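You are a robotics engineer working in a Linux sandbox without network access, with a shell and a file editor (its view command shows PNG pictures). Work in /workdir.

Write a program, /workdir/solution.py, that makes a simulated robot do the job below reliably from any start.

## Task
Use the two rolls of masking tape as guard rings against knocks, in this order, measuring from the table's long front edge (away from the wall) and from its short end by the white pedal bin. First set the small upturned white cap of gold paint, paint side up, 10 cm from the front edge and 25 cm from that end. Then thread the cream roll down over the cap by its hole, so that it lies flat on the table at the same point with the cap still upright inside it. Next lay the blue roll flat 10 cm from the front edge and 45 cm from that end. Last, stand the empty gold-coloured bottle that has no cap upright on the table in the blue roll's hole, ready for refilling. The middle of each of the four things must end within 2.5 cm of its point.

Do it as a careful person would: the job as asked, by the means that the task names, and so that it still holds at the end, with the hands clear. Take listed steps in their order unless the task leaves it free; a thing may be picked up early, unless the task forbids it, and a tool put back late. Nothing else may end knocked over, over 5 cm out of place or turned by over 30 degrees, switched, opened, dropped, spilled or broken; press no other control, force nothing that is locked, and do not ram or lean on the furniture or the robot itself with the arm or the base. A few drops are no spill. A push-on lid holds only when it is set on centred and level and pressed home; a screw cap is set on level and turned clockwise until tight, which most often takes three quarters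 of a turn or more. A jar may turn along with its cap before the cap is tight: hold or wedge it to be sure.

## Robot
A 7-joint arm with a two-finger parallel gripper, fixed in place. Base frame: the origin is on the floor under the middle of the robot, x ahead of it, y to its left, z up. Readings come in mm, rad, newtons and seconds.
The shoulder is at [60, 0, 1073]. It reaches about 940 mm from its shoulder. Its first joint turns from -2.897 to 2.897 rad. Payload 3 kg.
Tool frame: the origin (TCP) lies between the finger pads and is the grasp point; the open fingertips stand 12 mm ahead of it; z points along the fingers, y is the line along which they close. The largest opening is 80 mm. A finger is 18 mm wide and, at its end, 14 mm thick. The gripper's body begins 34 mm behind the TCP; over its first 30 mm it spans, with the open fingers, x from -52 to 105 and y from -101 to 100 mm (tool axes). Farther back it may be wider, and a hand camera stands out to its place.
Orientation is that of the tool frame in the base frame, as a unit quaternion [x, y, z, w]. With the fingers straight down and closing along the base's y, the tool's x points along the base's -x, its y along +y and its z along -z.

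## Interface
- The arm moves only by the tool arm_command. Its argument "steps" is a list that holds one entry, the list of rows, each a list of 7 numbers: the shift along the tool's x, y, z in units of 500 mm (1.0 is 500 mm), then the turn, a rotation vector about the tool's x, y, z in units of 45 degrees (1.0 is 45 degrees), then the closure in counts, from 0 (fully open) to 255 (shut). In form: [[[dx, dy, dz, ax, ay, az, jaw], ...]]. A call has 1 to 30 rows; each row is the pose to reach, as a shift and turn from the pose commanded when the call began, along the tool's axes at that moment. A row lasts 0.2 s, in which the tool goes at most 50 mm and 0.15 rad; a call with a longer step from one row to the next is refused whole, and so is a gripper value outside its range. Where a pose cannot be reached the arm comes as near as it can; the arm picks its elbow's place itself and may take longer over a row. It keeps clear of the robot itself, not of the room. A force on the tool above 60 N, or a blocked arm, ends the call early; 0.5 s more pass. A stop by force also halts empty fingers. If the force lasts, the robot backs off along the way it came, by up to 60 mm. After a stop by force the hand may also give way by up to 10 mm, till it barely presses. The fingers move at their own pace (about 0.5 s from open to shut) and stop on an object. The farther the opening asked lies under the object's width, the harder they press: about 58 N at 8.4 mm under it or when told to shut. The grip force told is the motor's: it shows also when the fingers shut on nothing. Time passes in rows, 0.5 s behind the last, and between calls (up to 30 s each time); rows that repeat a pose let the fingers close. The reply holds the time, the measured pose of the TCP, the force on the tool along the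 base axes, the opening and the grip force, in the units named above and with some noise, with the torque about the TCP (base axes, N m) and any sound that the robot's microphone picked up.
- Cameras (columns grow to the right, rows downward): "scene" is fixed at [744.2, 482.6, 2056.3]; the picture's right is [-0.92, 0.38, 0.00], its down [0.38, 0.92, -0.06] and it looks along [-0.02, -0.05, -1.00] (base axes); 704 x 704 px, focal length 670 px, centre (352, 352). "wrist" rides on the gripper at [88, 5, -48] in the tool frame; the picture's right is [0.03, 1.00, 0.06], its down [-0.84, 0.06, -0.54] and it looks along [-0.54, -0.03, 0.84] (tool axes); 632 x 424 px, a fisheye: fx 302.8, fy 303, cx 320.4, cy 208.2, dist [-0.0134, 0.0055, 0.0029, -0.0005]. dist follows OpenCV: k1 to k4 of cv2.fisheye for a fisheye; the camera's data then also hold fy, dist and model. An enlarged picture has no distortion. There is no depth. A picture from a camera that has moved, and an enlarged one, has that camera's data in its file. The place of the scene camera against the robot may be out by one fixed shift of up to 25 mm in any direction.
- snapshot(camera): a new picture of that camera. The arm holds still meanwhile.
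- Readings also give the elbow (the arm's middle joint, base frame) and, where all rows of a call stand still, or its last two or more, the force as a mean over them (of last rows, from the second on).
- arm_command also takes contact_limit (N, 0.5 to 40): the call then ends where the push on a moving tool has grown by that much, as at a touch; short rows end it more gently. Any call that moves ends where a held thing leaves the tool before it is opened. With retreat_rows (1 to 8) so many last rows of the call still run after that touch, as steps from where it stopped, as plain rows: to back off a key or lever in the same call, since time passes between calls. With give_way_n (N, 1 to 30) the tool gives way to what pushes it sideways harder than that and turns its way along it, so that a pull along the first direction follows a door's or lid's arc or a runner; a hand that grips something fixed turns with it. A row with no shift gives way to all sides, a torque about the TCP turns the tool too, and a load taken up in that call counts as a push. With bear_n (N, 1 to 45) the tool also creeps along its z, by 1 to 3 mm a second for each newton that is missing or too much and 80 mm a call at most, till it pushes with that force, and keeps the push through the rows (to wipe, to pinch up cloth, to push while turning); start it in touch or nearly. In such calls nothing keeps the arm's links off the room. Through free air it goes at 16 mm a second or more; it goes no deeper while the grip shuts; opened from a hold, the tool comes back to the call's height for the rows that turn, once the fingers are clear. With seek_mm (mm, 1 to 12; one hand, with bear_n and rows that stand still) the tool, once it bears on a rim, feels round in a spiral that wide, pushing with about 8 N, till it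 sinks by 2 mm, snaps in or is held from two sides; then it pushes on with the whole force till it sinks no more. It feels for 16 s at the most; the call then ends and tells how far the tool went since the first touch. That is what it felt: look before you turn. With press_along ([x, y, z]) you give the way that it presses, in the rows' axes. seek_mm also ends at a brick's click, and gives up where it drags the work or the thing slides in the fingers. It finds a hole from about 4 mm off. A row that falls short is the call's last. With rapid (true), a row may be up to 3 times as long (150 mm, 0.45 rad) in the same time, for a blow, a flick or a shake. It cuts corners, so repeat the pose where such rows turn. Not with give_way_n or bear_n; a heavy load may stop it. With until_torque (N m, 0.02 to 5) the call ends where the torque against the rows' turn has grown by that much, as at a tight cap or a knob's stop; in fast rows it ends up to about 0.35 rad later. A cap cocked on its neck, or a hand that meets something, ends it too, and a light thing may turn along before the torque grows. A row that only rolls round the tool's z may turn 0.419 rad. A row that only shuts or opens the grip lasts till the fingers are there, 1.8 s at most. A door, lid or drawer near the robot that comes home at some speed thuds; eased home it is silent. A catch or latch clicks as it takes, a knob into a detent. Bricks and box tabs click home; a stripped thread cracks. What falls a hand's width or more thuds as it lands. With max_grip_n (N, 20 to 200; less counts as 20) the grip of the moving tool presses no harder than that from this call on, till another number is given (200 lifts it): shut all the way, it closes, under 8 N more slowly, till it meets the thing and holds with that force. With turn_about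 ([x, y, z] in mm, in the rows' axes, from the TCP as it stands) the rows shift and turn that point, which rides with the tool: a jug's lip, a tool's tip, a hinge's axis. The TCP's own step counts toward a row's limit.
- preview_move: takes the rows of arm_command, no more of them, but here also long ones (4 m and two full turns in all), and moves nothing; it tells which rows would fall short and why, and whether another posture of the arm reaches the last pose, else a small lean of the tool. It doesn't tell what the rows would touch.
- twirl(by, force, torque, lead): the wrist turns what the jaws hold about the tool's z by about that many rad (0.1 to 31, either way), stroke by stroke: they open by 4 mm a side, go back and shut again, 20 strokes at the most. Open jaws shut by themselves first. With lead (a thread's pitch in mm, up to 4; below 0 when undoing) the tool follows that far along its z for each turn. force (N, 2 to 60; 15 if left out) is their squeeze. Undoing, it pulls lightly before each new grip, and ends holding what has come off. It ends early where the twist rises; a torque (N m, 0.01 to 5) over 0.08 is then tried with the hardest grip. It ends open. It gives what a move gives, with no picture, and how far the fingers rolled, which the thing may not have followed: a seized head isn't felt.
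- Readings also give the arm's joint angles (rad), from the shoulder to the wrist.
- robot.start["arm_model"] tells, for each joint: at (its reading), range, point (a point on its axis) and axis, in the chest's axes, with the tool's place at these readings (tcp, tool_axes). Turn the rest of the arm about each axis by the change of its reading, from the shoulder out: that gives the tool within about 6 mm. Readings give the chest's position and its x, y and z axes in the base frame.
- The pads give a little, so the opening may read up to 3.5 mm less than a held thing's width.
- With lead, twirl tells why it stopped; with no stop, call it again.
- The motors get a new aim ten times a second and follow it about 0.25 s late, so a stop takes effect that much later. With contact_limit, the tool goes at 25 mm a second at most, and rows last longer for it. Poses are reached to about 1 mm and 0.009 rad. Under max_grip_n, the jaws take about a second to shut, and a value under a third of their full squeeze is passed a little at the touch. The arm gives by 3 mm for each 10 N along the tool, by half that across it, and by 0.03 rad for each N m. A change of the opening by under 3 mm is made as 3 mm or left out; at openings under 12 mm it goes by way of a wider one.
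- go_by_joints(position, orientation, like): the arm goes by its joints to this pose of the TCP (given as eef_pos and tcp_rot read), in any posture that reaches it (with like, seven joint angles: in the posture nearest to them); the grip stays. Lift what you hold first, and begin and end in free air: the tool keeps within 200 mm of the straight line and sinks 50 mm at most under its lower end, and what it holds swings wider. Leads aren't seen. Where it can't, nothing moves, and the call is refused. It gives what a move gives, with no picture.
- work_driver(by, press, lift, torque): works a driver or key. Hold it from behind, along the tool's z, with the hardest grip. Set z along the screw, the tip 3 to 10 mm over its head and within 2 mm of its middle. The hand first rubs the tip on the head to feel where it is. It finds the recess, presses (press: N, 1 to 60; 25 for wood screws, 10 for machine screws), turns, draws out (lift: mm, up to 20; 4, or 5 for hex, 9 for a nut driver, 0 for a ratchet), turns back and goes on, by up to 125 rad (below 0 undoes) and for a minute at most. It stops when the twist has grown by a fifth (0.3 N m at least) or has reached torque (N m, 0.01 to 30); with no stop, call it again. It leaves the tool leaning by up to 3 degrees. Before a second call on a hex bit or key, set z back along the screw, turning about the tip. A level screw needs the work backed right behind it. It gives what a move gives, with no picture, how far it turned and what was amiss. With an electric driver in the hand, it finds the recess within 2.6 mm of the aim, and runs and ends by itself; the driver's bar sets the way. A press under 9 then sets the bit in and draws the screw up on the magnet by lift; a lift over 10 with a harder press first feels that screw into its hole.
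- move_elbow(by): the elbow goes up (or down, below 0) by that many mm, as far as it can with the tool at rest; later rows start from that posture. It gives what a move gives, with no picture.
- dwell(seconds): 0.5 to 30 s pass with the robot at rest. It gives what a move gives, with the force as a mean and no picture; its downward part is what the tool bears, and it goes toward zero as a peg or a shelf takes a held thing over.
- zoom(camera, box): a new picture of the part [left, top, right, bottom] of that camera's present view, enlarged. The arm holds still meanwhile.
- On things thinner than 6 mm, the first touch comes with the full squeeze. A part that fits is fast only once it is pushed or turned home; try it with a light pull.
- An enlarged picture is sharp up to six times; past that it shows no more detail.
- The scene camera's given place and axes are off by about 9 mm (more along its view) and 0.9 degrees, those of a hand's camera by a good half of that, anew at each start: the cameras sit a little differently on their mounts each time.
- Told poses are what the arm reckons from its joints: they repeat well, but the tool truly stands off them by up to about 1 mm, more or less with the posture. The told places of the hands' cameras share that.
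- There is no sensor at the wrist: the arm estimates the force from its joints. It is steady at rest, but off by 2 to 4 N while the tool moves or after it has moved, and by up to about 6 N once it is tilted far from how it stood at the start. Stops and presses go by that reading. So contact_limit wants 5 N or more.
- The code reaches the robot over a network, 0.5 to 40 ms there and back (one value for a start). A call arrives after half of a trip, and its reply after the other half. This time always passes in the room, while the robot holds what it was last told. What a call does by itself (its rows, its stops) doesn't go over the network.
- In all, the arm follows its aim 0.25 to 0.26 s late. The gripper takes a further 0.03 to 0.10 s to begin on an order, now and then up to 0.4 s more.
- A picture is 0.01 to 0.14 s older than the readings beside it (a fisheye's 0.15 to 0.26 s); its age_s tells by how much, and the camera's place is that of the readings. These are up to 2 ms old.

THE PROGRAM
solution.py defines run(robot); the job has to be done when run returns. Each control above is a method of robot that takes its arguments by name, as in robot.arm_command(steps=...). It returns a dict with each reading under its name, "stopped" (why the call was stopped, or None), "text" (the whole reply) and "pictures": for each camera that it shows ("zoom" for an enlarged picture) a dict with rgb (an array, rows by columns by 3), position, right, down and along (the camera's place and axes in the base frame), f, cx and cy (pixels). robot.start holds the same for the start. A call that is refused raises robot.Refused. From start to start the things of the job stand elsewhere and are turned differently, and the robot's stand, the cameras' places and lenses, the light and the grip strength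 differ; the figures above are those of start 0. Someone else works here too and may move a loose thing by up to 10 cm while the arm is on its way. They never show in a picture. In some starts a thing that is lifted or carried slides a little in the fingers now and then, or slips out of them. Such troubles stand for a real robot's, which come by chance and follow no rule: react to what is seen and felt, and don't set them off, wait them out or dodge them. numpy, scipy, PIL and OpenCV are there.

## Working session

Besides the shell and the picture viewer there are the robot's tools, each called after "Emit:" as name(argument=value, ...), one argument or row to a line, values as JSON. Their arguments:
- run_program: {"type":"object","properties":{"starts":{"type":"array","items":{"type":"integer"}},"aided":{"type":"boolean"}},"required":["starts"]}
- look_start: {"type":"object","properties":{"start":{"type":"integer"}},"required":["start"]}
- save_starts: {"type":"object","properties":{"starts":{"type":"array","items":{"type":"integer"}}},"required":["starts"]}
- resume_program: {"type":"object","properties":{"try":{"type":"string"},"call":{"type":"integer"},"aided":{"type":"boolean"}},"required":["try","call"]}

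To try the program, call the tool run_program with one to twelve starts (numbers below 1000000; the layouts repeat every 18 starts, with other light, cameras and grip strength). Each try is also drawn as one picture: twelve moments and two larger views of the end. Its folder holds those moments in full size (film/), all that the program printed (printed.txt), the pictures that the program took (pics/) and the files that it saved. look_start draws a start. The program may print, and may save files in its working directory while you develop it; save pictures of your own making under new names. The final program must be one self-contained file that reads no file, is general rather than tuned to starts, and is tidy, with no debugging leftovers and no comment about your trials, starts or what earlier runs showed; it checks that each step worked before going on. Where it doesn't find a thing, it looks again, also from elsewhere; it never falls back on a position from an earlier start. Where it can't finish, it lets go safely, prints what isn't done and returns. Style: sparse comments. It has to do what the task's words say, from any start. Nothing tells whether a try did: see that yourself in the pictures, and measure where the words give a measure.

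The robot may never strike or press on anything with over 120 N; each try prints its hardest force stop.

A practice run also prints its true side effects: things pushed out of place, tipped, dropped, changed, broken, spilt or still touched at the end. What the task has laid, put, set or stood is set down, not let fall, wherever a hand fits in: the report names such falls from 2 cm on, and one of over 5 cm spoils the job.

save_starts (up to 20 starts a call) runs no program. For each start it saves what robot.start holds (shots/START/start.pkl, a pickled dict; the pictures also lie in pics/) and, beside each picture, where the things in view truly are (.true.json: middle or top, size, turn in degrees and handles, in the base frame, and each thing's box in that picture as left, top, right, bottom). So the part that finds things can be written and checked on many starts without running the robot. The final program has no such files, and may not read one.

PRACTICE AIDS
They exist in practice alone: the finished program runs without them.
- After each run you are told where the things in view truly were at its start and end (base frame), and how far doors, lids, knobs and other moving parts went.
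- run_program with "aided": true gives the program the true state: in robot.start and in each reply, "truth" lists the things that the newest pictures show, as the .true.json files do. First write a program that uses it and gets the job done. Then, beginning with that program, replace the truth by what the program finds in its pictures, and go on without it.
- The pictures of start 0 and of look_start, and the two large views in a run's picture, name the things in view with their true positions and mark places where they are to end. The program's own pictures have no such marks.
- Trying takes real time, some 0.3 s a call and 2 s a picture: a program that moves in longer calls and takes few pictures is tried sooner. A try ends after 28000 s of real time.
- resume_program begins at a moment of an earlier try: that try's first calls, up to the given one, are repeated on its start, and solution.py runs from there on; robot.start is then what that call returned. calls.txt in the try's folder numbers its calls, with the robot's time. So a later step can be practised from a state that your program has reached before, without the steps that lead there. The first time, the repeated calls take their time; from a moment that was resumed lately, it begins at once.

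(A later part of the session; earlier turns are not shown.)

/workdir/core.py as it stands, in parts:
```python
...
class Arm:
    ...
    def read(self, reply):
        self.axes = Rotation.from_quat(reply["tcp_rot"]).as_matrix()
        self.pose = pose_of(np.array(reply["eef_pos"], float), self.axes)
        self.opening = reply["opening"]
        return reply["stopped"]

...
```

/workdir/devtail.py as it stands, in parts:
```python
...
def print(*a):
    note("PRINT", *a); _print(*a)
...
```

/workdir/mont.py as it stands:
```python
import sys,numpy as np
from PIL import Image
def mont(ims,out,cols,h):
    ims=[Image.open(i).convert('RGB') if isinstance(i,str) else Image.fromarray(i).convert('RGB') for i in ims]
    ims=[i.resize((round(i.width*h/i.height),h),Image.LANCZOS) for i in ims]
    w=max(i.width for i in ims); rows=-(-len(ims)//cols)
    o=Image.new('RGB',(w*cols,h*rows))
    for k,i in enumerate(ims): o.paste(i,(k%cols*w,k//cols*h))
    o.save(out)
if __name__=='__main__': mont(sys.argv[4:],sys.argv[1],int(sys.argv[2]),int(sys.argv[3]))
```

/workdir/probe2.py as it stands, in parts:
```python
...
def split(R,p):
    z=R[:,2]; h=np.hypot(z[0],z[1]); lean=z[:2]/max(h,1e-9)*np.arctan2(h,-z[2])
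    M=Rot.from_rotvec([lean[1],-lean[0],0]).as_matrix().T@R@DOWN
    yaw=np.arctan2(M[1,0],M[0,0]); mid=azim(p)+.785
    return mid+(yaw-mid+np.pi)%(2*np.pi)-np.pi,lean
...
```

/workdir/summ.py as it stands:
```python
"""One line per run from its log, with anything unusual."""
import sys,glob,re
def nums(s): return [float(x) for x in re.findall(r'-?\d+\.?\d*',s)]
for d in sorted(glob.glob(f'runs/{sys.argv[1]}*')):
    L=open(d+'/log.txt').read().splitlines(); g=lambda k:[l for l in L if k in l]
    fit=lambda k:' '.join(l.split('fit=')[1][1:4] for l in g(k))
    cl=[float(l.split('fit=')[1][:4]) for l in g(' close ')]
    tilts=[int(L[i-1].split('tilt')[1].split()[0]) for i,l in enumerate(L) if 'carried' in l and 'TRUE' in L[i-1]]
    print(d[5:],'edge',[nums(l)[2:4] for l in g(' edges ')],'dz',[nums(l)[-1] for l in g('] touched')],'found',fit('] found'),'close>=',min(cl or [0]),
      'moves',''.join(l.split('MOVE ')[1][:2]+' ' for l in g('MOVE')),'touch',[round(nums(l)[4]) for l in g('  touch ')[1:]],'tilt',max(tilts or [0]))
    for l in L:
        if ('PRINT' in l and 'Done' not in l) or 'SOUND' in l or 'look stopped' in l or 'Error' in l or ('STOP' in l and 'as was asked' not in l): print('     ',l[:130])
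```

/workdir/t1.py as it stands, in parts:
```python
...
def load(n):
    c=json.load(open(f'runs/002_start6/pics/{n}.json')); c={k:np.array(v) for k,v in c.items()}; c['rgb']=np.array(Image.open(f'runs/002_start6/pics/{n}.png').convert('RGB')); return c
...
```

```bash
cd /workdir && sed -n 400,1100p core.py
```

```text
def rim_fits(thing, shots, reach, step):
    """How well the circles on the thing's top fit the shots, for places up to reach from it."""
    border = int(thing.radius / step) + 5
    points = at_height(grid(thing.xy, (round(reach / step) + border) * step, step), thing.top[2])
    slopes, cover = [0] * len(thing.kind.rims), 0
    for shot in shots:
        rgb, seen = shot.sample(points)
        weight = shrink(seen, 5) * shot.weight(points)
        logs = np.log(blur(rgb, 0.9 / step) + 8)
        for k, (_, mix, _) in enumerate(thing.kind.rims):
            slope = np.stack(np.gradient(logs @ np.float32(mix), step)[::-1], -1)
            slopes[k] += slope * (weight / np.hypot(norm(slope, axis=-1), thing.kind.contrast))[..., None]
        cover += weight
    spokes = grid(0, border * step, step)
    lengths = np.maximum(norm(spokes, axis=-1), 1e-6)
    least_cover = 0.55 * cv2.dilate(cover, np.ones(lengths.shape)) + 0.002
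    fits = 0
    for (radius, _, share), slope in zip(thing.kind.rims, slopes):
        ring = np.exp(-((lengths - radius * thing.scale) / step) ** 2)
        ring /= ring.sum()
        outward = sum(cv2.filter2D(slope[..., k], -1, ring * spokes[..., k] / lengths) for k in range(2))
        fits += share * outward / np.maximum(cv2.filter2D(cover, -1, ring), least_cover)
    inner = np.s_[border:-border, border:-border]
    return points[inner][..., :2], fits[inner]


def mean_colour(shots, points):
    total = count = 0
    for shot in shots:
        rgb, seen = shot.sample(points[None])
        weight = (seen * shot.weight(points))[0]
        total, count = total + weight @ np.log(rgb[0] + 8), count + weight.sum()
    return total / (count + 1e-6)


def colours_match(thing, shots):
    def colour(radius, below=0):
        return mean_colour(shots, thing.top + at_height(circle(radius * thing.scale), -below))

    if thing.hole:
        red, _, blue = colour(50)
        return (blue - red > 0.2) == (thing.name == "blue roll")
    _, green, blue = inside = colour(7)
    if thing.name == "cap":
        rim = colour(14.7)
        return green - blue > rim[1] - rim[2] + 0.07 and rim[0] - rim[2] < 0.45
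    body = colour(9, below=50)
    return green - blue > 0.15 and body[1] - body[2] > 0.2 and np.mean(colour(17) - inside) > 0


def refine(thing, shots, reach=4):
    xy, fits = rim_fits(thing, shots, reach, 0.7)
    best = np.unravel_index(np.argmax(fits), fits.shape)
    found = replace(thing, foot=np.r_[xy[best], thing.foot[2]], fit=float(fits[best]))
    return found if colours_match(found, shots) else replace(thing, fit=0.0)


def locate(thing, shots, reach):
    """The thing at its best fitting place within reach; its "seen" tells if that is convincing."""
    xy, fits = rim_fits(thing, shots, reach, 2.0 if thing.hole else 1.4)
    peaks = fits == cv2.dilate(fits, np.ones((9, 9)))
    spots = xy[peaks][np.argsort(-fits[peaks])[:3]]
    return best_of(refine(replace(thing, foot=np.r_[spot, thing.foot[2]]), shots) for spot in spots)


def best_of(things):
    return max(things, key=lambda thing: thing.fit)


def resize(thing, shots):
    for step in (0.03, 0.008):
        thing = best_of([refine(replace(thing, scale=thing.scale + k * step), shots, 6) for k in (0, -1, 1, -2, 2)])
    return thing


def locate_any_size(thing, shots, reach):
    for scale in (1.0, 0.95, 1.05, 0.9, 1.1):
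        found = resize(locate(replace(thing, scale=scale), shots, reach), shots)
        if found.seen:
            return found
    return replace(thing, fit=0.0)


# ---------------------------------------------------------------- planning

def slab(x0, x1, y0, y1, z):
    xs, ys = (np.linspace(a, b, int(abs(b - a) / 9) + 2) for a, b in ((x0, x1), (y0, y1)))
    return at_height(np.stack(np.meshgrid(xs, ys), -1), z).reshape(-1, 3)


HAND_BODY = np.vstack([
    slab(-19, 19, -102, 102, -35), slab(-25, 25, -103, 103, -60), slab(-31, 31, -103, 103, -90),
    slab(-53, -28, -17, 17, -45), slab(72, 112, -22, 22, -40), slab(30, 112, -22, 22, -68),
    slab(-45, 45, -45, 45, -110)])


def hand_points(pose, opening):
    """Points on the lower faces of the hand."""
    inner = opening / 2
    finger = np.vstack([slab(-9, 9, inner, inner + FINGER_THICKNESS, z) for z in (12, 3, -6)]
                       + [slab(-10, 10, inner + 12, inner + 21, -15), slab(-11, 11, inner + 12, inner + 27, -23)])
    return pose[:3] + np.vstack([finger, finger * (1, -1, 1), HAND_BODY]) @ axes_of(pose).T


def open_to_take(thing):
    return thing.width + 20


def open_to_leave(thing):
    return thing.width + 8


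def crowding(points, others):
    gaps = np.array([other.gap(points) for other in others])
    return np.inf if np.any(gaps < 5) else np.sum(80 * np.exp(-gaps / 8))


def grasps(thing):
    """Poses that take a solid thing across its middle, or a roll by its wall, as low as the hand fits."""
    out = unit(bearing(thing.xy))
    for turn, lean in itertools.product(np.radians(range(-90, 181, 10)), np.radians(range(0, 43, 3))):
        yaw = bearing(thing.xy) + turn
        towards = out if thing.hole else unit(yaw) * np.sign(np.cos(turn))
        pose = np.r_[0, 0, 0, yaw, lean * towards]
        axes = axes_of(pose)
        for side in (-1, 1) if thing.hole else (0,):
            spot = thing.xy + side * (thing.radius + thing.hole) / 2 * axes[:2, 1] / norm(axes[:2, 1])
            pose[:3] = np.r_[spot, 0] - PAD_MIDDLE * axes[:, 2]
            points = hand_points(pose, open_to_take(thing))
            height = np.max(np.where(thing.side_gaps(points) < 2, thing.height + 5, 3.5) - points[:, 2])
            grasp = shifted(pose, up=thing.foot[2] + height)
            if height <= thing.height - thing.kind.grip_depth and reachable(grasp):
                yield grasp


class Hold:
    """How a thing sits in the hand once the pads have squared it up."""

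    def __init__(self, thing, pose):
        axes = axes_of(pose)
        closing = np.r_[axes[:2, 1] / norm(axes[:2, 1]), 0]
        self.thing = thing
        self.upright = Rotation.align_vectors([closing], [axes[:, 1]])[0].as_matrix() @ axes
        pad = pose[:3] + PAD_MIDDLE * axes[:, 2]
        self.foot = (thing.foot - pad) @ self.upright + (0, 0, PAD_MIDDLE)
        self.possible_sag = 2 * thing.radius * abs(axes[2, 1])

    def pose_at(self, foot, turn):
        axes = Rotation.from_euler("z", turn).as_matrix() @ self.upright
        return pose_of(foot - axes @ self.foot, axes)

    def thing_at(self, pose):
        return replace(self.thing, foot=pose[:3] + axes_of(pose) @ self.foot)

    def points(self, pose):
        return np.vstack([hand_points(pose, open_to_leave(self.thing)), self.thing_at(pose).underside()])


def posture_cost(pose):
    return 1.5 * abs(pose[3] - bearing(pose) - YAW_MIDDLE) + 40 * norm(pose[4:]) + 40 * abs(axes_of(pose)[2, 1])


def best_release(hold, start, foot, others, clutter):
    best = np.inf, None
    for turn in np.radians(range(0, 360, 15)):
        pose = hold.pose_at(foot, turn)
        if any(norm(other.xy - foot[:2]) < hold.thing.hole for other in others):
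            # The hole has to take the inner finger as well as the thing that is ringed.
            towards = pose[:2] - foot[:2]
            pose = shifted(pose, towards / norm(towards) * (FINGER_THICKNESS + 3) / 2)
        if reachable(pose):
            points = hold.points(pose)
            cost = crowding(points, others) + clutter.cost(points) + posture_cost(pose) + 2 * abs(pose[3] - start[3])
            if cost < best[0]:
                best = cost, pose
    return best


def best_grasp(thing, foot, others, clutter):
    """The grasp with most room, both where the thing is and where it goes; None if there is none."""
    ranked = []
    for pose in grasps(thing):
        points = hand_points(pose, open_to_take(thing))
        ranked.append((crowding(points, others) + clutter.cost(points) + posture_cost(pose), pose))
    least, best = np.inf, None
    for cost, pose in sorted(ranked, key=lambda entry: entry[0])[:40]:
        if cost < least:
            cost += best_release(Hold(thing, pose), pose, foot, others, clutter)[0]
            if cost < least:
                least, best = cost, pose
    note("grasp cost", thing.name, least)
    return best


def carry_route(hold, start, end, others, clutter):
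    """Poses from above start to above end, over the table and no higher than obstacles ask for."""
    routes = []
    shares = np.linspace(0, 1, 16)[:, None]
    for aside in (0, -50, 50, -100, 100, -150, 150):
        via = shifted((start + end) / 2, aside * clutter.table.axes[1])
        if aside and not (reachable(via) and clutter.table.from_base(hold.thing_at(via).xy).min() > 50):
            continue
        poses = np.vstack([start + shares * (via - start), via + shares * (end - via)])
        points = np.vstack([hold.points(pose) for pose in poses])
        needs = [np.max((other.top[2] - points[:, 2]) * (other.side_gaps(points) < 15)) for other in others]
        lift = max(25, max(clutter.depth(clutter.solid, points), *needs) + max(14, hold.possible_sag))
        routes.append((lift + 0.1 * abs(aside), [shifted(pose, up=lift) for pose in (start, via, end)]))
    return min(routes, key=lambda route: route[0])[1]


# ---------------------------------------------------------------- the arm

class Arm:
    def __init__(self, robot):
        self.robot = robot
        self.jaw = 0
        self.mount_error = np.zeros(6)
        self.read(robot.start)
        camera = robot.start["pictures"]["wrist"]
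        self.eye = (np.array(camera["position"]) - self.pose[:3]) @ self.axes
        along = np.array(camera["along"]) @ self.axes
        self.gaze = np.arctan2(-along[0], along[2]) - 0.15

    def read(self, reply):
        self.axes = Rotation.from_quat(reply["tcp_rot"]).as_matrix()
        self.pose = pose_of(np.array(reply["eef_pos"], float), self.axes)
        self.opening = reply["opening"]
        return reply["stopped"]

    def send(self, rows, **limits):
        steps = [[[float(value) for value in (*row, self.jaw)] for row in rows]]
        return self.read(self.robot.arm_command(steps=steps, **limits))

    def move(self, *route, speed=200, **limits):
        """Go through the poses. Gives the reason if the arm was stopped, else None."""
        poses = [self.pose]
        for pose in route:
            change = pose - poses[-1]
            count = int(max(norm(change[:3]) / (0.2 * speed), (abs(change[3]) + norm(change[4:])) / 0.12)) + 1
            poses += list(np.linspace(poses[-1], pose, count + 1)[1:])
        poses = poses[1:] + poses[-1:]
        for first in range(0, len(poses), 30):
            rows = [np.r_[(pose[:3] - self.pose[:3]) @ self.axes / 500,
                          Rotation.from_matrix(self.axes.T @ axes_of(pose)).as_rotvec() / (np.pi / 4)]
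                    for pose in poses[first:first + 30]]
            stopped = self.send(rows, **limits)
            if stopped:
                return stopped
            if norm(self.pose[:3] - poses[first:first + 30][-1][:3]) > 6:
                return "the arm fell short"
        return None

    def set_opening(self, width, **limits):
        self.jaw = np.clip(255 * (1 - width / 80), 0, 255)
        self.send(np.zeros((3, 6)), **limits)

    def rise(self, z):
        if self.pose[2] < z - 5:
            self.move(shifted(self.pose, up=z - self.pose[2]), speed=120)

    def shoot(self):
        return Shot(self.robot.snapshot(camera="wrist")["pictures"]["wrist"], self)

    def look(self, eye, target, turn=0.0):
        """A picture of target from eye, or from as near to there as the arm gets."""
        out = np.r_[unit(bearing(eye)), 0]
        for nearer in sorted(range(-200, 600, 20), key=abs):
            place = eye - nearer * out
            yaw = bearing(eye) + turn
            pose = np.r_[place, yaw, lean_of(target - place) - self.gaze * unit(yaw)]
            pose[:3] -= axes_of(pose) @ self.eye
            if reachable(shifted(pose, 30 * out[:2])) and norm(pose[:2] - SHOULDER[:2]) > 300:
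                stopped = self.move(pose)
                if stopped: note("look stopped", stopped)
                break
        return self.shoot()


# ---------------------------------------------------------------- the job

class Job:
    def __init__(self, robot):
        self.robot = robot
        self.arm = Arm(robot)
        self.table = self.clutter = self.hold = None
        self.things = {}
        self.fresh = set()

    def first_bearing(self):
        """Where to look first: towards the blue roll, if the scene camera shows it."""
        shot = Shot(self.robot.start["pictures"]["scene"])
        guess = Thing("blue roll", np.r_[SHOULDER[:2], ROUGH_TABLE_HEIGHT])
        roll = best_of(locate(replace(guess, scale=scale), [shot], 1000) for scale in (0.94, 1.02))
        note("hint", roll)
        return bearing(roll.xy if roll.fit > 0.3 else self.arm.pose)

    def find_table(self):
        arm, shots = self.arm, []
        first = self.first_bearing()
        for sweep in (range(-20, 66, 17), range(73, 110, 12), range(-5, -80, -17)):
            for k, degrees in enumerate(sweep):
                out = unit(np.clip(first + np.radians(degrees), -2, 2))
                radius = (540, 360)[k % 2]
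                shots.append(arm.look(np.r_[SHOULDER[:2] + radius * out, ROUGH_TABLE_HEIGHT + 440],
                                      np.r_[SHOULDER[:2] + (270 + radius / 2) * out, ROUGH_TABLE_HEIGHT],
                                      (0, 0.8, 0, -0.6)[k % 4]))
            try:
                table = rough_table(shots, self.calibrate(shots, ROUGH_TABLE_HEIGHT))
                close = self.scan(table)
                table.z = self.calibrate(shots + close, table.z)
                self.table = exact_table(shots + close, table)
                return shots + close
            except Setback as setback:
                print(f"Looking further for the table: {setback}.")
        raise GiveUp("the table's corner was not found")

    def calibrate(self, shots, z, touched=False):
        self.arm.mount_error, z = calibrate(shots, z, touched)
        for shot in shots:
            shot.remount(self.arm.mount_error)
        note("mount", self.arm.mount_error[:3], np.degrees(self.arm.mount_error[3:]), z)
        return z

    def scan(self, table):
        """Pictures along the front of the table, with the hand turned differently for each."""
        views = (((0, 150), (70, 140), 0), ((200, 210), (220, 150), -1.3), ((330, -20), (390, 170), 0.6),
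                 ((450, 270), (500, 210), -0.8), ((580, 30), (660, 170), 1.5), ((660, 220), (770, 190), 0.2))
        return [self.arm.look(np.r_[table.to_base(eye), table.z + 320], np.r_[table.to_base(target), table.z], turn)
                for eye, target, turn in views]

    def survey(self):
        shots = self.find_table()
        note("table", self.table.corner, np.degrees(self.table.angle), self.table.z, self.goal("cap"), self.goal("bottle"))
        for name in KINDS:
            self.things[name] = self.search(Thing(name, self.goal("bottle")), shots)
            note("found", self.things[name])
        self.clutter = Clutter(shots, self.table, self.things.values())
        surveyed = list(self.things.values())
        self.refresh()
        z = self.touch_table()
        note("touched", z, z - self.table.z)
        if abs(z - self.table.z) < 6:
            self.table.z = self.calibrate(shots, z, touched=True)
            for thing in surveyed:
                measured = resize(replace(thing, foot=np.r_[thing.xy, z]), shots)
                self.things[thing.name] = replace(measured, foot=np.r_[self.things[thing.name].xy, z])
                note("sized", measured)

    def touch_table(self):
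        """The table's height, felt with the fingertips on a bare spot."""
        def cost(pose):
            points = hand_points(pose, 30)
            room = min(thing.gap(points) for thing in self.others())
            return self.clutter.cost(points) - min(room, 60) + 0.03 * norm(pose[:3] - self.goal("cap"))

        spots = [self.table.to_base(uv) for uv in itertools.product(range(150, 600, 30), (50, 80, 110, 140))]
        poses = [np.r_[xy, self.table.z + FINGERTIP, bearing(xy) + turn, 0, 0] for xy in spots for turn in (0, 0.8, 1.6)]
        pose = min(filter(reachable, poses), key=cost)
        self.arm.move(shifted(pose, up=TRAVEL_HEIGHT), shifted(pose, up=70))
        self.arm.set_opening(30)
        self.lower(pose, 8)
        z = self.arm.pose[2] - FINGERTIP
        self.arm.rise(self.table.z + TRAVEL_HEIGHT)
        self.arm.set_opening(80)
        return z

    def search(self, thing, shots=None):
        """Find a thing anywhere along the front of the table."""
        thing = replace(thing, foot=self.goal("bottle"))
        for _ in range(2):
            found = locate_any_size(thing, shots or self.scan(self.table), 520)
            if found.seen:
                return found
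            shots = None
        raise GiveUp(f"the {thing.name} was not found upright on the table")

    def view(self, point, side=0):
        """A picture from above, or from one side; notes which things it shows in their known places."""
        self.arm.rise(self.table.z + TRAVEL_HEIGHT)
        eye = point[:2] + 70 * unit(bearing(point) + np.pi - 1.5 * side)
        shot = self.arm.look(np.r_[eye, self.table.z + 290], np.r_[point[:2], self.table.z + 20], 0.5)
        for name, thing in self.things.items():
            if shot.weight(thing.top) > 0.3:
                found = refine(thing, [shot])
                note("  view", found, shot.weight(thing.top))
                if found.seen:
                    self.things[name] = found
                    self.fresh.add(name)
        return shot

    def refresh(self):
        """Make sure of where each thing is now."""
        while stale := [thing for name, thing in self.things.items() if name not in self.fresh]:
            thing = min(stale, key=lambda t: norm(t.xy - self.arm.pose[:2]))
            shots = [self.view(thing.xy)]
            if thing.name not in self.fresh:
                shots += [self.view(thing.xy, side) for side in (-1, 1)]
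                found = locate(thing, shots, 200)
                note("refound", found)
                self.things[thing.name] = found if found.seen else self.search(thing)
                self.fresh.add(thing.name)

    def goal(self, name):
        return np.r_[self.table.to_base(dict(STEPS)[name]), self.table.z]

    def others(self, *names):
        return [thing for name, thing in self.things.items() if name not in names]

    def remaining(self):
        """The steps from the first one that doesn't hold."""
        def holds(name):
            return name in self.things and norm(self.things[name].foot - self.goal(name)) < NEAR_ENOUGH

        return [name for name, _ in STEPS if not holds(name)]

    def destination(self, name):
        partner = {"cream roll": "cap", "bottle": "blue roll"}.get(name)
        return self.things[partner].foot if partner else self.goal(name)

    def parking_place(self, thing):
        """The nearest bare spot that is well away from the other things and from both points."""
        avoid = self.others(thing.name) + [replace(self.things[name], foot=self.goal(name))
                                           for name in ("cream roll", "blue roll")]

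        def cost(foot):
            points = replace(thing, foot=foot, scale=thing.scale * 1.2).underside()
            tight = sum(max(0, 110 - other.gap(points)) ** 2 for other in avoid) / 10
            far = max(0, norm(foot[:2] - SHOULDER[:2]) - 760)
            return tight + 10 * self.clutter.cost(points) + 3 * far + 0.3 * norm(foot[:2] - thing.xy)

        spots = itertools.product(range(80, 800, 20), range(70, 220, 20))
        return min((np.r_[self.table.to_base(uv), self.table.z] for uv in spots), key=cost)

    def next_move(self, name, foot, waiting=()):
        """The move of this thing to foot, or else the move that clears the way for it."""
        thing = self.things[name]
        grasp = best_grasp(thing, foot, self.others(name), self.clutter)
        if grasp is not None:
            return name, grasp, foot
        movable = [other for other, _ in STEPS[::-1] if other != name and other not in waiting]
        for count in range(1, len(movable) + 1):
            for blockers in itertools.combinations(movable, count):
                if best_grasp(thing, foot, self.others(name, *blockers), self.clutter) is not None:
                    return self.next_move(blockers[0], self.parking_place(self.things[blockers[0]]), (*waiting, name))
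        raise GiveUp(f"the hand has no way to move the {name}")

    def check_place(self, name, shot):
        """Raises unless the shot shows the thing where it was; gives the small correction."""
        thing = self.things[name]
        found = refine(thing, [shot], 8)
        note("  close", found, found.xy - thing.xy)
        if not found.seen or norm(found.xy - thing.xy) > 5:
            raise Setback(f"the {name} is not where it was")
        self.things[name] = found
        return found.xy - thing.xy

    def check_surroundings(self, name, shot):
        for other in self.others(name):
            found = locate(other, [shot], 120)
            if found.fit > 0.75 and norm(found.xy - other.xy) > 12 and shot.weight(found.top) > 0.5:
                note("  moved", found)
                raise Setback(f"the {other.name} has moved")

    def go(self, *route, **how):
        stopped = self.arm.move(*route, **how)
        if self.hold:
            note("  carried", stopped, self.arm.opening)
        if self.hold and not self.gripping():
            raise Setback("it slipped")
        if stopped:
            raise Setback(stopped)

    def gripping(self):
        return abs(self.arm.opening - self.hold.thing.width + 1) < 5

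    def pick(self, name, grasp):
        arm, thing = self.arm, self.things[name]
        self.go(shifted(grasp, up=max(self.table.z + TRAVEL_HEIGHT, thing.top[2] + 80) - grasp[2]))
        shot = arm.shoot()
        grasp = shifted(grasp, self.check_place(name, shot))
        self.check_surroundings(name, shot)
        self.go(shifted(grasp, up=max(thing.top[2] + 28 - grasp[2], thing.height + 10 if thing.hole else 0)), speed=120)
        arm.set_opening(open_to_take(thing))
        shot = arm.shoot()
        grasp = shifted(grasp, self.check_place(name, shot))
        self.check_surroundings(name, shot)
        thing = self.things[name]
        arm.move(grasp, speed=25, contact_limit=7)
        note("  at grasp", arm.pose - grasp, arm.opening)
        if norm(arm.pose[:3] - grasp[:3]) > 4:
            raise Setback("the fingers met something on the way down")
        arm.set_opening(0, max_grip_n=thing.kind.grip_force)
        self.hold = Hold(thing, arm.pose)
        note("  gripped", arm.opening, thing.width)
        if not self.gripping():
            self.let_go()
            raise Setback("the fingers did not close on it properly")

    def carry(self, foot):
        """Bring the held thing over foot. Gives the pose in which it will stand there."""
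        arm, hold = self.arm, self.hold
        others = self.others(hold.thing.name)
        _, release = best_release(hold, arm.pose, foot, others, self.clutter)
        if release is None:
            raise Setback("there is no room to set it down")
        start = shifted(arm.pose, up=release[2] - arm.pose[2])
        route = carry_route(hold, start, release, others, self.clutter)
        note("  route", route[0] - start, release)
        self.go(route[0], speed=60)
        self.go(*route[1:], speed=100)
        shot = arm.shoot()
        self.check_surroundings(hold.thing.name, shot)
        if hold.thing.name == "bottle" and norm(self.things["blue roll"].foot - foot) < 30:
            self.check_place("blue roll", shot)
        return release

    def place(self, foot):
        release = self.carry(foot)
        self.lower(release)
        if not self.gripping():
            raise Setback("it slipped")
        if self.arm.pose[2] - release[2] > 14 + self.hold.possible_sag:
            raise Setback("it met something on the way down")
        self.let_go()

    def lower(self, pose, beyond=3):
        """Down towards pose and a little beyond, until something is touched."""
        near = shifted(pose, up=10)
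        if self.arm.pose[2] < near[2] or not self.arm.move(near, speed=25, contact_limit=7):
            self.arm.move(shifted(pose, up=-beyond), speed=8, contact_limit=6)
        note("  touch", self.arm.pose - pose)

    def let_go(self):
        thing = self.hold.thing_at(self.arm.pose)
        self.things[thing.name] = replace(thing, foot=np.r_[thing.xy, self.table.z])
        self.hold = None
        if self.arm.opening > 5:
            self.arm.set_opening(max(open_to_leave(thing), self.arm.opening + 6))
        self.arm.move(shifted(self.arm.pose, up=45), speed=50)

    def put_aside(self):
        """Free the hand of a thing that could not be placed."""
        if self.gripping():
            with contextlib.suppress(Setback):
                self.lower(self.carry(self.parking_place(self.hold.thing_at(self.arm.pose))))
        if self.arm.opening > 5:
            self.lower(shifted(self.arm.pose, up=self.table.z - self.hold.thing_at(self.arm.pose).foot[2]))
        self.let_go()

    def withdraw(self):
        if self.hold:
            self.put_aside()
        if self.table:
            self.arm.rise(self.table.z + TRAVEL_HEIGHT)
        self.arm.set_opening(80)
        self.fresh.clear()

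    def work(self):
        self.survey()
        for _ in range(24):
            self.refresh()
            if not self.remaining():
                return
            name = self.remaining()[0]
            name, grasp, foot = self.next_move(name, self.destination(name))
            note("MOVE", name, grasp, foot)
            try:
                self.pick(name, grasp)
                self.place(foot)
            except Setback as setback:
                print(f"Starting again with the {name}: {setback}.")
            self.withdraw()
        raise GiveUp("too many attempts")


def run(robot):
    job = Job(robot)
    try:
        job.work()
        print("Done: the cap stands in the cream roll and the bottle in the blue roll, each at its point.")
    except (GiveUp, robot.Refused) as reason:
        job.withdraw()
        print(f"Stopped: {reason}. Not done: {', '.join(job.remaining())}.")
```

```bash
cd /workdir && sed -i "s/g(' close ')/g(']   close ')/" summ.py && python summ.py 006; cat devtail.py; cat pic.py; cat ed.py
```

```text
006_start10 edge [[3.33, 6.74]] dz [0.97] found .83 .96 .94 .88 close>= 0.78 moves ca cr bl bo  touch [0, 0, 0, 0] tilt 0
006_start11 edge [[2.2, 5.06]] dz [-0.42] found .80 .95 .92 .84 close>= 0.54 moves ca cr cr bl bo bo bo bo bo bo bo bo bo bo bo bo bo bo bo bo bo bo bo bo  touch [0, 0, 0] tilt 0
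      [63 24] STOP stopped in row 9: the held thing left the tool; the commanded pose is now the measured one [-0.2, -0.4, -1.2]
      [63 24] PRINT Starting again with the cream roll: it slipped.
      [119 29] SOUND crack
      [121 29] PRINT Starting again with the bottle: the fingers did not close on it properly.
      [136 30] PRINT Starting again with the bottle: the fingers did not close on it properly.
      [147 31] PRINT Starting again with the bottle: the bottle is not where it was.
      [158 32] PRINT Starting again with the bottle: the bottle is not where it was.
      [169 34] PRINT Starting again with the bottle: the bottle is not where it was.
      [180 35] PRINT Starting again with the bottle: the bottle is not where it was.
      [191 36] PRINT Starting again with the bottle: the bottle is not where it was.
      [202 37] PRINT Starting again with the bottle: the bottle is not where it was.
      [213 38] PRINT Starting again with the bottle: the bottle is not where it was.
      [224 40] PRINT Starting again with the bottle: the bottle is not where it was.
      [235 41] PRINT Starting again with the bottle: the bottle is not where it was.
      [246 42] PRINT Starting again with the bottle: the bottle is not where it was.
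      [257 43] PRINT Starting again with the bottle: the bottle is not where it was.
      [268 44] PRINT Starting again with the bottle: the bottle is not where it was.
      [279 46] PRINT Starting again with the bottle: the bottle is not where it was.
      [287 47] PRINT Starting again with the bottle: the bottle is not where it was.
      [297 48] PRINT Starting again with the bottle: the bottle is not where it was.
      [308 49] PRINT Starting again with the bottle: the bottle is not where it was.
      [319 50] PRINT Starting again with the bottle: the bottle is not where it was.
      [330 51] PRINT Starting again with the bottle: the bottle is not where it was.
      [333 51] PRINT Stopped: too many attempts. Not done: bottle.
006_start12 edge [[2.59, 7.92]] dz [-0.71] found .68 .95 .92 .79 close>= 0.69 moves ca cr bl bo  touch [0, 0, 0, 0] tilt 1
006_start14 edge [[4.3, 8.95]] dz [0.31] found .80 .95 .92 .88 close>= 0.74 moves ca cr bl bo  touch [3, 4, 0, 0] tilt 3
006_start15 edge [[4.07, 6.2]] dz [0.05] found .81 .95 .95 .86 close>= 0.13 moves ca cr cr bl bo  touch [0, 0, 0, 0] tilt 1
      [59 24] PRINT Starting again with the cream roll: the cream roll is not where it was.
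      [116 30] SOUND crack
006_start16 edge [[3.48, 8.68]] dz [0.26] found .77 .94 .94 .86 close>= 0.74 moves ca cr bl bo  touch [3, 3, 0, 0] tilt 2
006_start17 edge [[3.62, 9.88]] dz [-0.38] found .78 .95 .93 .84 close>= 0.78 moves ca cr bl bo  touch [0, 0, 10, -1] tilt 1
006_start2 edge [[3.57, 5.4]] dz [1.45] found .82 .94 .94 .86 close>= 0.79 moves ca cr cr bl bo  touch [0, 0, 0, 0] tilt 1
      [63 24] STOP stopped in row 6: the held thing left the tool; the commanded pose is now the measured one [1.0, -0.9, -0.4]
      [63 24] PRINT Starting again with the cream roll: it slipped.
006_start3 edge [[3.48, 7.44]] dz [-1.03] found .81 .95 .93 .81 close>= 0.79 moves ca cr bl bo  touch [0, 0, 0, 0] tilt 1
006_start31 edge [[3.14, 8.57]] dz [-0.94] found .81 .94 .92 .79 close>= 0.79 moves ca cr bl bl bl bo  touch [0, 0, 1] tilt 9
      [65 24] STOP stopped in row 7: the held thing left the tool; the commanded pose is now the measured one [0.4, 0.7, 1.7]
      [65 24] PRINT Starting again with the cream roll: it slipped.
      [85 26] STOP stopped in row 6: the held thing left the tool; the commanded pose is now the measured one [-0.4, 1.8, -0.6]
      [85 26] PRINT Starting again with the blue roll: it slipped.
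      [105 27] STOP stopped in row 15: the held thing left the tool; the commanded pose is now the measured one [-0.6, -0.4, 0.9]
      [105 27] PRINT Starting again with the blue roll: it slipped.
006_start6 edge [[3.24, 7.05]] dz [0.22] found .87 .95 .95 .84 close>= 0.78 moves ca cr cr bl bo  touch [0, 0, 0, 0] tilt 0
      [64 23] STOP stopped in row 4: the held thing left the tool; the commanded pose is now the measured one [1.5, -1.1, -0.5]
      [64 23] PRINT Starting again with the cream roll: it slipped.
006_start9 edge [[2.77, 8.21]] dz [-1.05] found .78 .95 .93 .87 close>= 0.78 moves ca cr bl bo  touch [0, 0, 0, 0] tilt 0


# ---- development wrapper
import pickle, time, json, traceback
np.set_printoptions(precision=2, suppress=True, linewidth=200)
_T0 = time.process_time()
_N = [0]
def _f(a):
    if isinstance(a, Thing): return f"{a.name} {a.foot} s={a.scale:.3f} fit={a.fit:.2f}"
    if isinstance(a, (float, np.floating)): return f"{a:.2f}"
    return str(a)
_LOG = []
def note(*a):
    _LOG.append(f"[{_N[0]} {time.process_time()-_T0:.0f}] " + " ".join(_f(x) for x in a))
_print = print
def print(*a):
    note("PRINT", *a); _print(*a)
_LAST = {}
def _truth(o):
    for t in o.get("truth") or []:
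        if "centre" not in t: continue
        c = np.array(t["centre"]); n = t["name"]
        if n == "masking tape":
            if "cream roll" not in _LAST: n = "cream roll"
            elif "blue roll" not in _LAST: n = "blue roll"
            else:
                both = [x for x in o["truth"] if x["name"] == n]
                held = _J and _J[0].hold and _J[0].hold.thing.name
                if len(both) == 2: n = ("cream roll", "blue roll")[both[1] is t]
                elif held and "roll" in held and "eef_pos" in o and norm(c - o["eef_pos"]) < 90: n = held
                else: n = min(("cream roll", "blue roll"), key=lambda k: norm(_LAST[k][0] - c))
        n = "cap" if "upturned" in n else "bottle" if "empty" in n else n
        old = _LAST.get(n); tilt = t.get("tilt", 0)
        if old is None and n in KINDS or old is not None and (norm(old[0] - c) > 1.8 or abs(old[1] - tilt) > 1):
            rel = ""
            if "eef_pos" in o: rel = (c - o["eef_pos"]) @ Rotation.from_quat(o["tcp_rot"]).as_matrix()
            note("    TRUE", n, c, "tilt", tilt, "tool", rel, (t["size"], t["foot_top_z"]) if old is None else "")
        _LAST[n] = c, tilt
class _Rec:
    def __init__(s, r): s.r = r; s.start = r.start; s.Refused = r.Refused; s.calls = []
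    def __getattr__(s, k):
        def f(**kw):
            o = getattr(s.r, k)(**kw); _N[0] += 1; s.calls.append((k, kw, o))
            if o.get("stopped"): note("STOP", o["stopped"], o.get("wrist_force"))
            _truth(o)
            for key in o:
                if "sound" in key or "hear" in key: note("SOUND", o[key])
            return o
        return f
_run, _init, _J = run, Job.__init__, []
def _i(s, r): _J.append(s); _init(s, r)
Job.__init__ = _i
def run(robot):
    rec = _Rec(robot); _truth(robot.start)
    try:
        _run(rec)
    except Exception:
        note(traceback.format_exc()); raise
    finally:
        j = _J[0]
        if j.table:
            for n, t in j.things.items(): note("END", t, "uv", j.table.from_base(t.xy))
        open("log.txt", "w").write("\n".join(_LOG) + "\n")
        pickle.dump(dict(start=robot.start, calls=rec.calls), open("rec.pkl", "wb"))
import sys,pickle,glob
from mont import mont
def rec(n):
    d=sorted(glob.glob(f'runs/*_start{n}'))[-1] if n.isdigit() else glob.glob(f'runs/{n}')[0]
    return pickle.load(open(d+'/rec.pkl','rb'))
if __name__=='__main__':
    cols,h=int(sys.argv[1]),int(sys.argv[2]); ims=[]
    for a in sys.argv[3:]:
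        n,ks=a.split(':'); R=rec(n)
        ims+=[list(R['calls'][int(k)-1][2]['pictures'].values())[0]['rgb'] for k in ks.split(',')]
    mont(ims,'v/a.png',cols,h)
class Ed:
    def __init__(e,f='core.py'): e.f=f; e.s=open(f).read()
    def rep(e,a,b):
        assert e.s.count(a)==1,(e.s.count(a),a); e.s=e.s.replace(a,b)
    def between(e,a,b,new):
        i=e.s.index(a); j=e.s.index(b,i); e.s=e.s[:i]+new+e.s[j:]
    def save(e): open(e.f,'w').write(e.s)
```

```bash
cd /workdir && grep -n "MOVE bottle" runs/006_start11/log.txt | head -3; awk '/MOVE bottle/{c++} c>=1 && c<=4' runs/006_start11/log.txt | cut -c1-220 | head -90; echo ------; awk '/MOVE bottle/{c++} c>=1' runs/006_start15/log.txt | cut -c1-220 | head -60
```

```text
113:[112 28] MOVE bottle [618.14 530.28 831.23   1.46   0.     0.  ] [481.04 382.79 766.  ]
129:[127 30] MOVE bottle [618.74 530.99 831.23   1.46   0.     0.  ] [480.34 382.79 766.  ]
144:[142 31] MOVE bottle [617.42 530.98 831.23   1.46   0.     0.  ] [480.34 382.09 766.  ]
[112 28] MOVE bottle [618.14 530.28 831.23   1.46   0.     0.  ] [481.04 382.79 766.  ]
[114 28]   close bottle [617.44 529.58 766.  ] s=0.992 fit=0.89 [-0.7 -0.7]
[117 28]   close bottle [617.44 530.98 766.  ] s=0.992 fit=0.88 [0.  1.4]
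[118 29]   at grasp [-0.14 -0.38 -0.03  0.01 -0.    0.  ] 56.80
[119 29] SOUND crack
[119 29]   gripped 30.00 36.70
[121 29] PRINT Starting again with the bottle: the fingers did not close on it properly.
[125 29]   view cap [276.71 381.73 766.  ] s=1.008 fit=0.00 0.38
[125 29]   view cream roll [265.41 381.89 766.  ] s=0.940 fit=0.00 0.36
[125 29]   view blue roll [483.84 385.59 766.  ] s=0.940 fit=0.09 1.00
[125 29]   view bottle [618.04 530.29 766.  ] s=0.992 fit=0.82 1.00
[127 29]   view cap [276.01 381.73 766.  ] s=1.008 fit=0.96 0.86
[127 29]   view cream roll [268.91 382.59 766.  ] s=0.940 fit=0.96 0.83
[127 29]   view blue roll [480.34 382.79 766.  ] s=0.940 fit=0.97 1.00
[127 29]   view bottle [618.74 530.99 766.  ] s=0.992 fit=0.70 0.34
[127 30] grasp cost bottle 11.36
[127 30] MOVE bottle [618.74 530.99 831.23   1.46   0.     0.  ] [480.34 382.79 766.  ]
[129 30]   close bottle [616.64 529.59 766.  ] s=0.992 fit=0.74 [-2.1 -1.4]
[132 30]   close bottle [617.34 530.99 766.  ] s=0.992 fit=0.63 [0.7 1.4]
[133 30]   at grasp [-0.24  0.11  0.07 -0.    0.    0.  ] 56.40
[134 30]   gripped 27.70 36.70
[136 30] PRINT Starting again with the bottle: the fingers did not close on it properly.
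[140 30]   view cap [276.01 381.73 766.  ] s=1.008 fit=0.00 0.38
[140 30]   view cream roll [265.41 380.49 766.  ] s=0.940 fit=0.00 0.36
[140 30]   view blue roll [483.14 385.59 766.  ] s=0.940 fit=0.10 1.00
[140 30]   view bottle [617.42 530.98 766.  ] s=0.992 fit=0.71 1.00
[142 30]   view cap [275.31 381.03 766.  ] s=1.008 fit=0.96 0.86
[142 30]   view cream roll [268.21 381.19 766.  ] s=0.940 fit=0.96 0.84
[142 30]   view blue roll [480.34 382.09 766.  ] s=0.940 fit=0.97 1.00
[142 30]   view bottle [616.72 529.58 766.  ] s=0.992 fit=0.61 0.34
[142 31] grasp cost bottle 11.35
[142 31] MOVE bottle [617.42 530.98 831.23   1.46   0.     0.  ] [480.34 382.09 766.  ]
[144 31]   close bottle [616.72 529.58 766.  ] s=0.992 fit=0.65 [-0.7 -1.4]
[147 31]   close bottle [616.02 530.98 766.  ] s=0.992 fit=0.54 [-0.7  1.4]
[147 31] PRINT Starting again with the bottle: the bottle is not where it was.
[151 31]   view cap [275.31 381.03 766.  ] s=1.008 fit=0.00 0.38
[151 31]   view cream roll [271.01 380.49 766.  ] s=0.940 fit=0.00 0.36
[151 31]   view blue roll [482.44 386.29 766.  ] s=0.940 fit=0.10 1.00
[151 31]   view bottle [618.12 530.98 766.  ] s=0.992 fit=0.73 1.00
[153 31]   view cap [276.01 382.43 766.  ] s=1.008 fit=0.96 0.85
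[153 31]   view cream roll [268.91 382.59 766.  ] s=0.940 fit=0.96 0.83
[153 31]   view blue roll [480.34 382.79 766.  ] s=0.940 fit=0.98 1.00
[153 31]   view bottle [617.42 530.98 766.  ] s=0.992 fit=0.65 0.34
[153 32] grasp cost bottle 11.35
[153 32] MOVE bottle [617.42 530.98 831.23   1.46   0.     0.  ] [480.34 382.79 766.  ]
[155 32]   close bottle [616.02 530.28 766.  ] s=0.992 fit=0.65 [-1.4 -0.7]
[158 32]   close bottle [618.82 530.98 766.  ] s=0.992 fit=0.55 [2.8 0.7]
[158 32] PRINT Starting again with the bottle: the bottle is not where it was.
[162 32]   view cap [276.01 382.43 766.  ] s=1.008 fit=0.00 0.38
[162 32]   view cream roll [266.11 378.39 766.  ] s=0.940 fit=0.00 0.37
[162 32]   view blue roll [483.14 385.59 766.  ] s=0.940 fit=0.10 1.00
[162 32]   view bottle [617.42 530.98 766.  ] s=0.992 fit=0.71 1.00
[164 33]   view cap [276.01 381.73 766.  ] s=1.008 fit=0.96 0.85
[164 33]   view cream roll [268.91 382.59 766.  ] s=0.940 fit=0.96 0.83
[164 33]   view blue roll [481.04 382.79 766.  ] s=0.940 fit=0.97 1.00
[164 33]   view bottle [618.12 530.98 766.  ] s=0.992 fit=0.65 0.34
[164 33] grasp cost bottle 11.35
------
[107 29] MOVE bottle [445.35 508.67 826.33   1.62   0.     0.  ] [570.05 353.32 761.1 ]
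[109 29]   close bottle [445.35 508.67 761.1 ] s=0.992 fit=0.88 [ 0. -0.]
[112 29]   close bottle [446.05 507.97 761.1 ] s=0.992 fit=0.83 [ 0.7 -0.7]
[113 30]   at grasp [-0.55  0.13 -0.03 -0.   -0.01 -0.  ] 55.70
[114 30]   gripped 33.10 36.70
[114 30]   route [ 0.    0.   37.36  0.    0.    0.  ] [569.59 353.34 826.5    1.62  -0.     0.  ]
[115 30]     TRUE bottle [446. 509. 846.] tilt 1 tool [-1.05 -0.1  17.9 ] 
[115 30]   carried None 31.90
[116 30]     TRUE bottle [569. 355. 847.] tilt 1 tool [-1.96 -0.32 17.3 ] 
[116 30] SOUND crack
[116 30]   carried None 31.70
[117 30]   close blue roll [569.35 352.62 761.1 ] s=0.916 fit=0.81 [-0.7 -0.7]
[118 30]     TRUE bottle [570. 355. 819.] tilt 1 tool [-1.95 -0.51 17.6 ] 
[119 30] STOP stopped in row 10: the force on the tool changed by as much as was asked; the commanded pose now lies on the row's line, as far along as the tool got [-1.0, -0.9, 1.2]
[119 30]     TRUE bottle [569. 355. 809.] tilt 1 tool [-1.24  0.31 17.6 ] 
[119 30]   touch [-0.19  0.46  0.1   0.   -0.   -0.  ]
[125 30]   view cap [372.87 366.89 761.1 ] s=1.008 fit=0.97 0.88
[125 30]   view cream roll [363.01 365.59 761.1 ] s=0.924 fit=0.97 0.84
[125 30]   view blue roll [569.35 352.62 761.1 ] s=0.916 fit=0.91 1.00
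[125 30]   view bottle [569.77 355.07 761.1 ] s=0.992 fit=0.83 1.00
[125 30] PRINT Done: the cap stands in the cream roll and the bottle in the blue roll, each at its point.
[125 30] END cap [372.87 366.89 761.1 ] s=1.008 fit=0.97 uv [252.47  97.94]
[125 30] END cream roll [363.01 365.59 761.1 ] s=0.924 fit=0.97 uv [242.74  95.86]
[125 30] END blue roll [569.35 352.62 761.1 ] s=0.916 fit=0.91 uv [449.46  99.3 ]
[125 30] END bottle [569.77 355.07 761.1 ] s=0.992 fit=0.83 uv [449.69 101.78]
```

```bash
cd /workdir && cat > grips.py <<'E'
import sys,glob,pickle,re
for d in sorted(glob.glob(f'runs/{sys.argv[1]}*')):
    try: R=pickle.load(open(d+'/rec.pkl','rb')); L=open(d+'/log.txt').read().splitlines()
    except Exception: continue
    name=None; out=[]
    for l in L:
        if 'MOVE' in l: name=l.split('MOVE ')[1].split()[0]
        if 'gripped' in l and name in sys.argv[2:]:
            n=int(l[1:].split()[0])
            out.append((name,l.split()[-1],[(c[2]['opening'],c[2]['gripper_force']) for c in R['calls'][n-1:n+5]], round(R['calls'][n-1][2]['t']-R['calls'][n-2][2]['t'],2)))
    for o in out: print(d[5:],*o)
E
python grips.py 00 bottle; python grips.py 00 cap; python grips.py 006 cream blue
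python - <<'E'
import pickle
R=pickle.load(open('/workdir/runs/006_start11/rec.pkl','rb'))
for i in (117,118): print(R['calls'][i][1], R['calls'][i][2]['text'])
print([t for t in R['start']['truth'] if 'bottle' in t['name'] or 'cap' in t['name']])
print([t for t in R['calls'][128][2]['truth'] if 'empty' in t['name']])
E
```

```text
{'steps': [[[-0.0002592119596069327, 1.0786307515469887e-05, 0.009729458815792676, -0.0007235751394435926, 0.0004918465818773024, -3.5526573063855604e-05, 74.256], [-0.0005184239192136405, 2.1572615030912537e-05, 0.019458917631585127, -0.0014471640026395523, 0.000983672974194693, -7.10531377405783e-05, 74.256], [-0.0007776358788205987, 3.2358922546156503e-05, 0.029188376447377807, -0.0021707665893062117, 0.0014754791767607016, -0.00010657968564201981, 74.256], [-0.0010368478384275314, 4.314523006162636e-05, 0.03891783526317049, -0.002894382899161904, 0.001967265189383864, -0.00014210620838064965, 74.256], [-0.0012960597980342383, 5.393153757707053e-05, 0.04864729407896316, -0.0036180129319249603, 0.002459031011872708, -0.0001776326975696196, 74.256], [-0.001555271757641171, 6.471784509254036e-05, 0.058376752894755836, -0.004341656687313717, 0.0029507766440357687, -0.0002131591448208365, 74.256], [-0.0018144837172481046, 7.550415260800882e-05, 0.0681062117105483, -0.005065314165046499, 0.0034425020856815786, -0.0002486855417465944, 74.256], [-0.0020736956768548113, 8.629046012345296e-05, 0.07783567052634097, -0.005788985364841646, 0.0039342073366186656, -0.0002842118799600101, 74.256], [-0.002332907636461744, 9.707676763892285e-05, 0.08756512934213365, -0.006512670286417479, 0.004425892396655563, -0.0003197381510728818, 74.256], [-0.002592119596068703, 0.00010786307515416526, 0.0972945881579261, -0.007236368929492334, 0.0049175572656008, -0.000355264346697928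, 74.256], [-0.00285133155567541, 0.00011864938266960946, 0.10702404697371877, -0.007960081293784537, 0.005409201943262904, -0.000390790458447815, 74.256], [-0.0031105435152823427, 0.00012943569018507918, 0.11675350578951145, -0.008683807379012422, 0.005900826429450413, -0.00042631647793450896, 74.256], [-0.0031105435152823427, 0.00012943569018507918, 0.11675350578951145, -0.008683807379012422, 0.005900826429450413, -0.00042631647793450896, 74.256]]], 'contact_limit': 7} t: 205.0
eef_pos: [617.3, 530.6, 831.2]
tcp_rot: [-0.668, 0.744, 0.001, 0.0]
wrist_force: [0.6, -0.6, -0.6]
ft_torque: [0.15, 0.2, 0.06]
opening: 56.8
gripper_force: 0.0
joint angles: [0.496, 1.068, 0.436, 1.098, -0.436, 1.065, -0.524]
elbow: [318.8, 180.0, 1159.9]
joints allow a turn about the tool's z of: [2.793, -3.316]
chest position: [-0.1, -0.0, 1073.2]
chest axes: [[1.0, 0.0, 0.0], [0.0, 1.0, 0.0], [0.0, 0.0, 1.0]]
{'steps': [[[0.0, 0.0, 0.0, 0.0, 0.0, 0.0, 255.0], [0.0, 0.0, 0.0, 0.0, 0.0, 0.0, 255.0], [0.0, 0.0, 0.0, 0.0, 0.0, 0.0, 255.0]]], 'max_grip_n': 20} t: 206.7
eef_pos: [617.4, 530.6, 831.5]
tcp_rot: [-0.668, 0.744, 0.001, 0.0]
wrist_force: [0.6, -0.6, -0.5]
mean force: [0.6, -0.56, -0.5]
ft_torque: [0.16, 0.2, 0.05]
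opening: 30.0
gripper_force: 14.7
joint angles: [0.496, 1.066, 0.436, 1.098, -0.436, 1.065, -0.522]
elbow: [319.1, 179.1, 1160.1]
joints allow a turn about the tool's z of: [2.793, -3.316]
chest position: [-0.1, -0.0, 1073.2]
chest axes: [[1.0, 0.0, 0.0], [0.0, 1.0, 0.0], [0.0, 0.0, 1.0]]
heard: crack
[{'name': 'upturned cap of gold paint', 'centre': [547.0, 417.0, 776.0], 'size': [33.0, 33.0, 19.0], 'yaw': -179.0, 'tilt': 0, 'foot_top_z': [766.0, 785.0]}, {'name': 'empty uncapped paint bottle', 'centre': [618.0, 530.0, 814.0], 'size': [37.0, 37.0, 96.0], 'yaw': 71.0, 'tilt': 1, 'foot_top_z': [766.0, 863.0]}]
[{'name': 'empty uncapped paint bottle', 'centre': [618.0, 530.0, 814.0], 'size': [37.0, 37.0, 96.0], 'yaw': 72.0, 'tilt': 1, 'foot_top_z': [766.0, 863.0]}]Traceback (most recent call last):
  File "/workdir/grips.py", line 10, in <module>
    out.append((name,l.split()[-1],[(c[2]['opening'],c[2]['gripper_force']) for c in R['calls'][n-1:n+5]], round(R['calls'][n-1][2]['t']-R['calls'][n-2][2]['t'],2)))
                                     ~~~~^^^^^^^^^^^
KeyError: 'opening'
Traceback (most recent call last):
  File "/workdir/grips.py", line 10, in <module>
    out.append((name,l.split()[-1],[(c[2]['opening'],c[2]['gripper_force']) for c in R['calls'][n-1:n+5]], round(R['calls'][n-1][2]['t']-R['calls'][n-2][2]['t'],2)))
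                                     ~~~~^^^^^^^^^^^
KeyError: 'opening'
Traceback (most recent call last):
  File "/workdir/grips.py", line 10, in <module>
    out.append((name,l.split()[-1],[(c[2]['opening'],c[2]['gripper_force']) for c in R['calls'][n-1:n+5]], round(R['calls'][n-1][2]['t']-R['calls'][n-2][2]['t'],2)))
                                     ~~~~^^^^^^^^^^^
KeyError: 'opening'
```

```bash
cd /workdir && python pic.py 3 424 11:114,117,129,132,144,147
```

```text
(no output)
```

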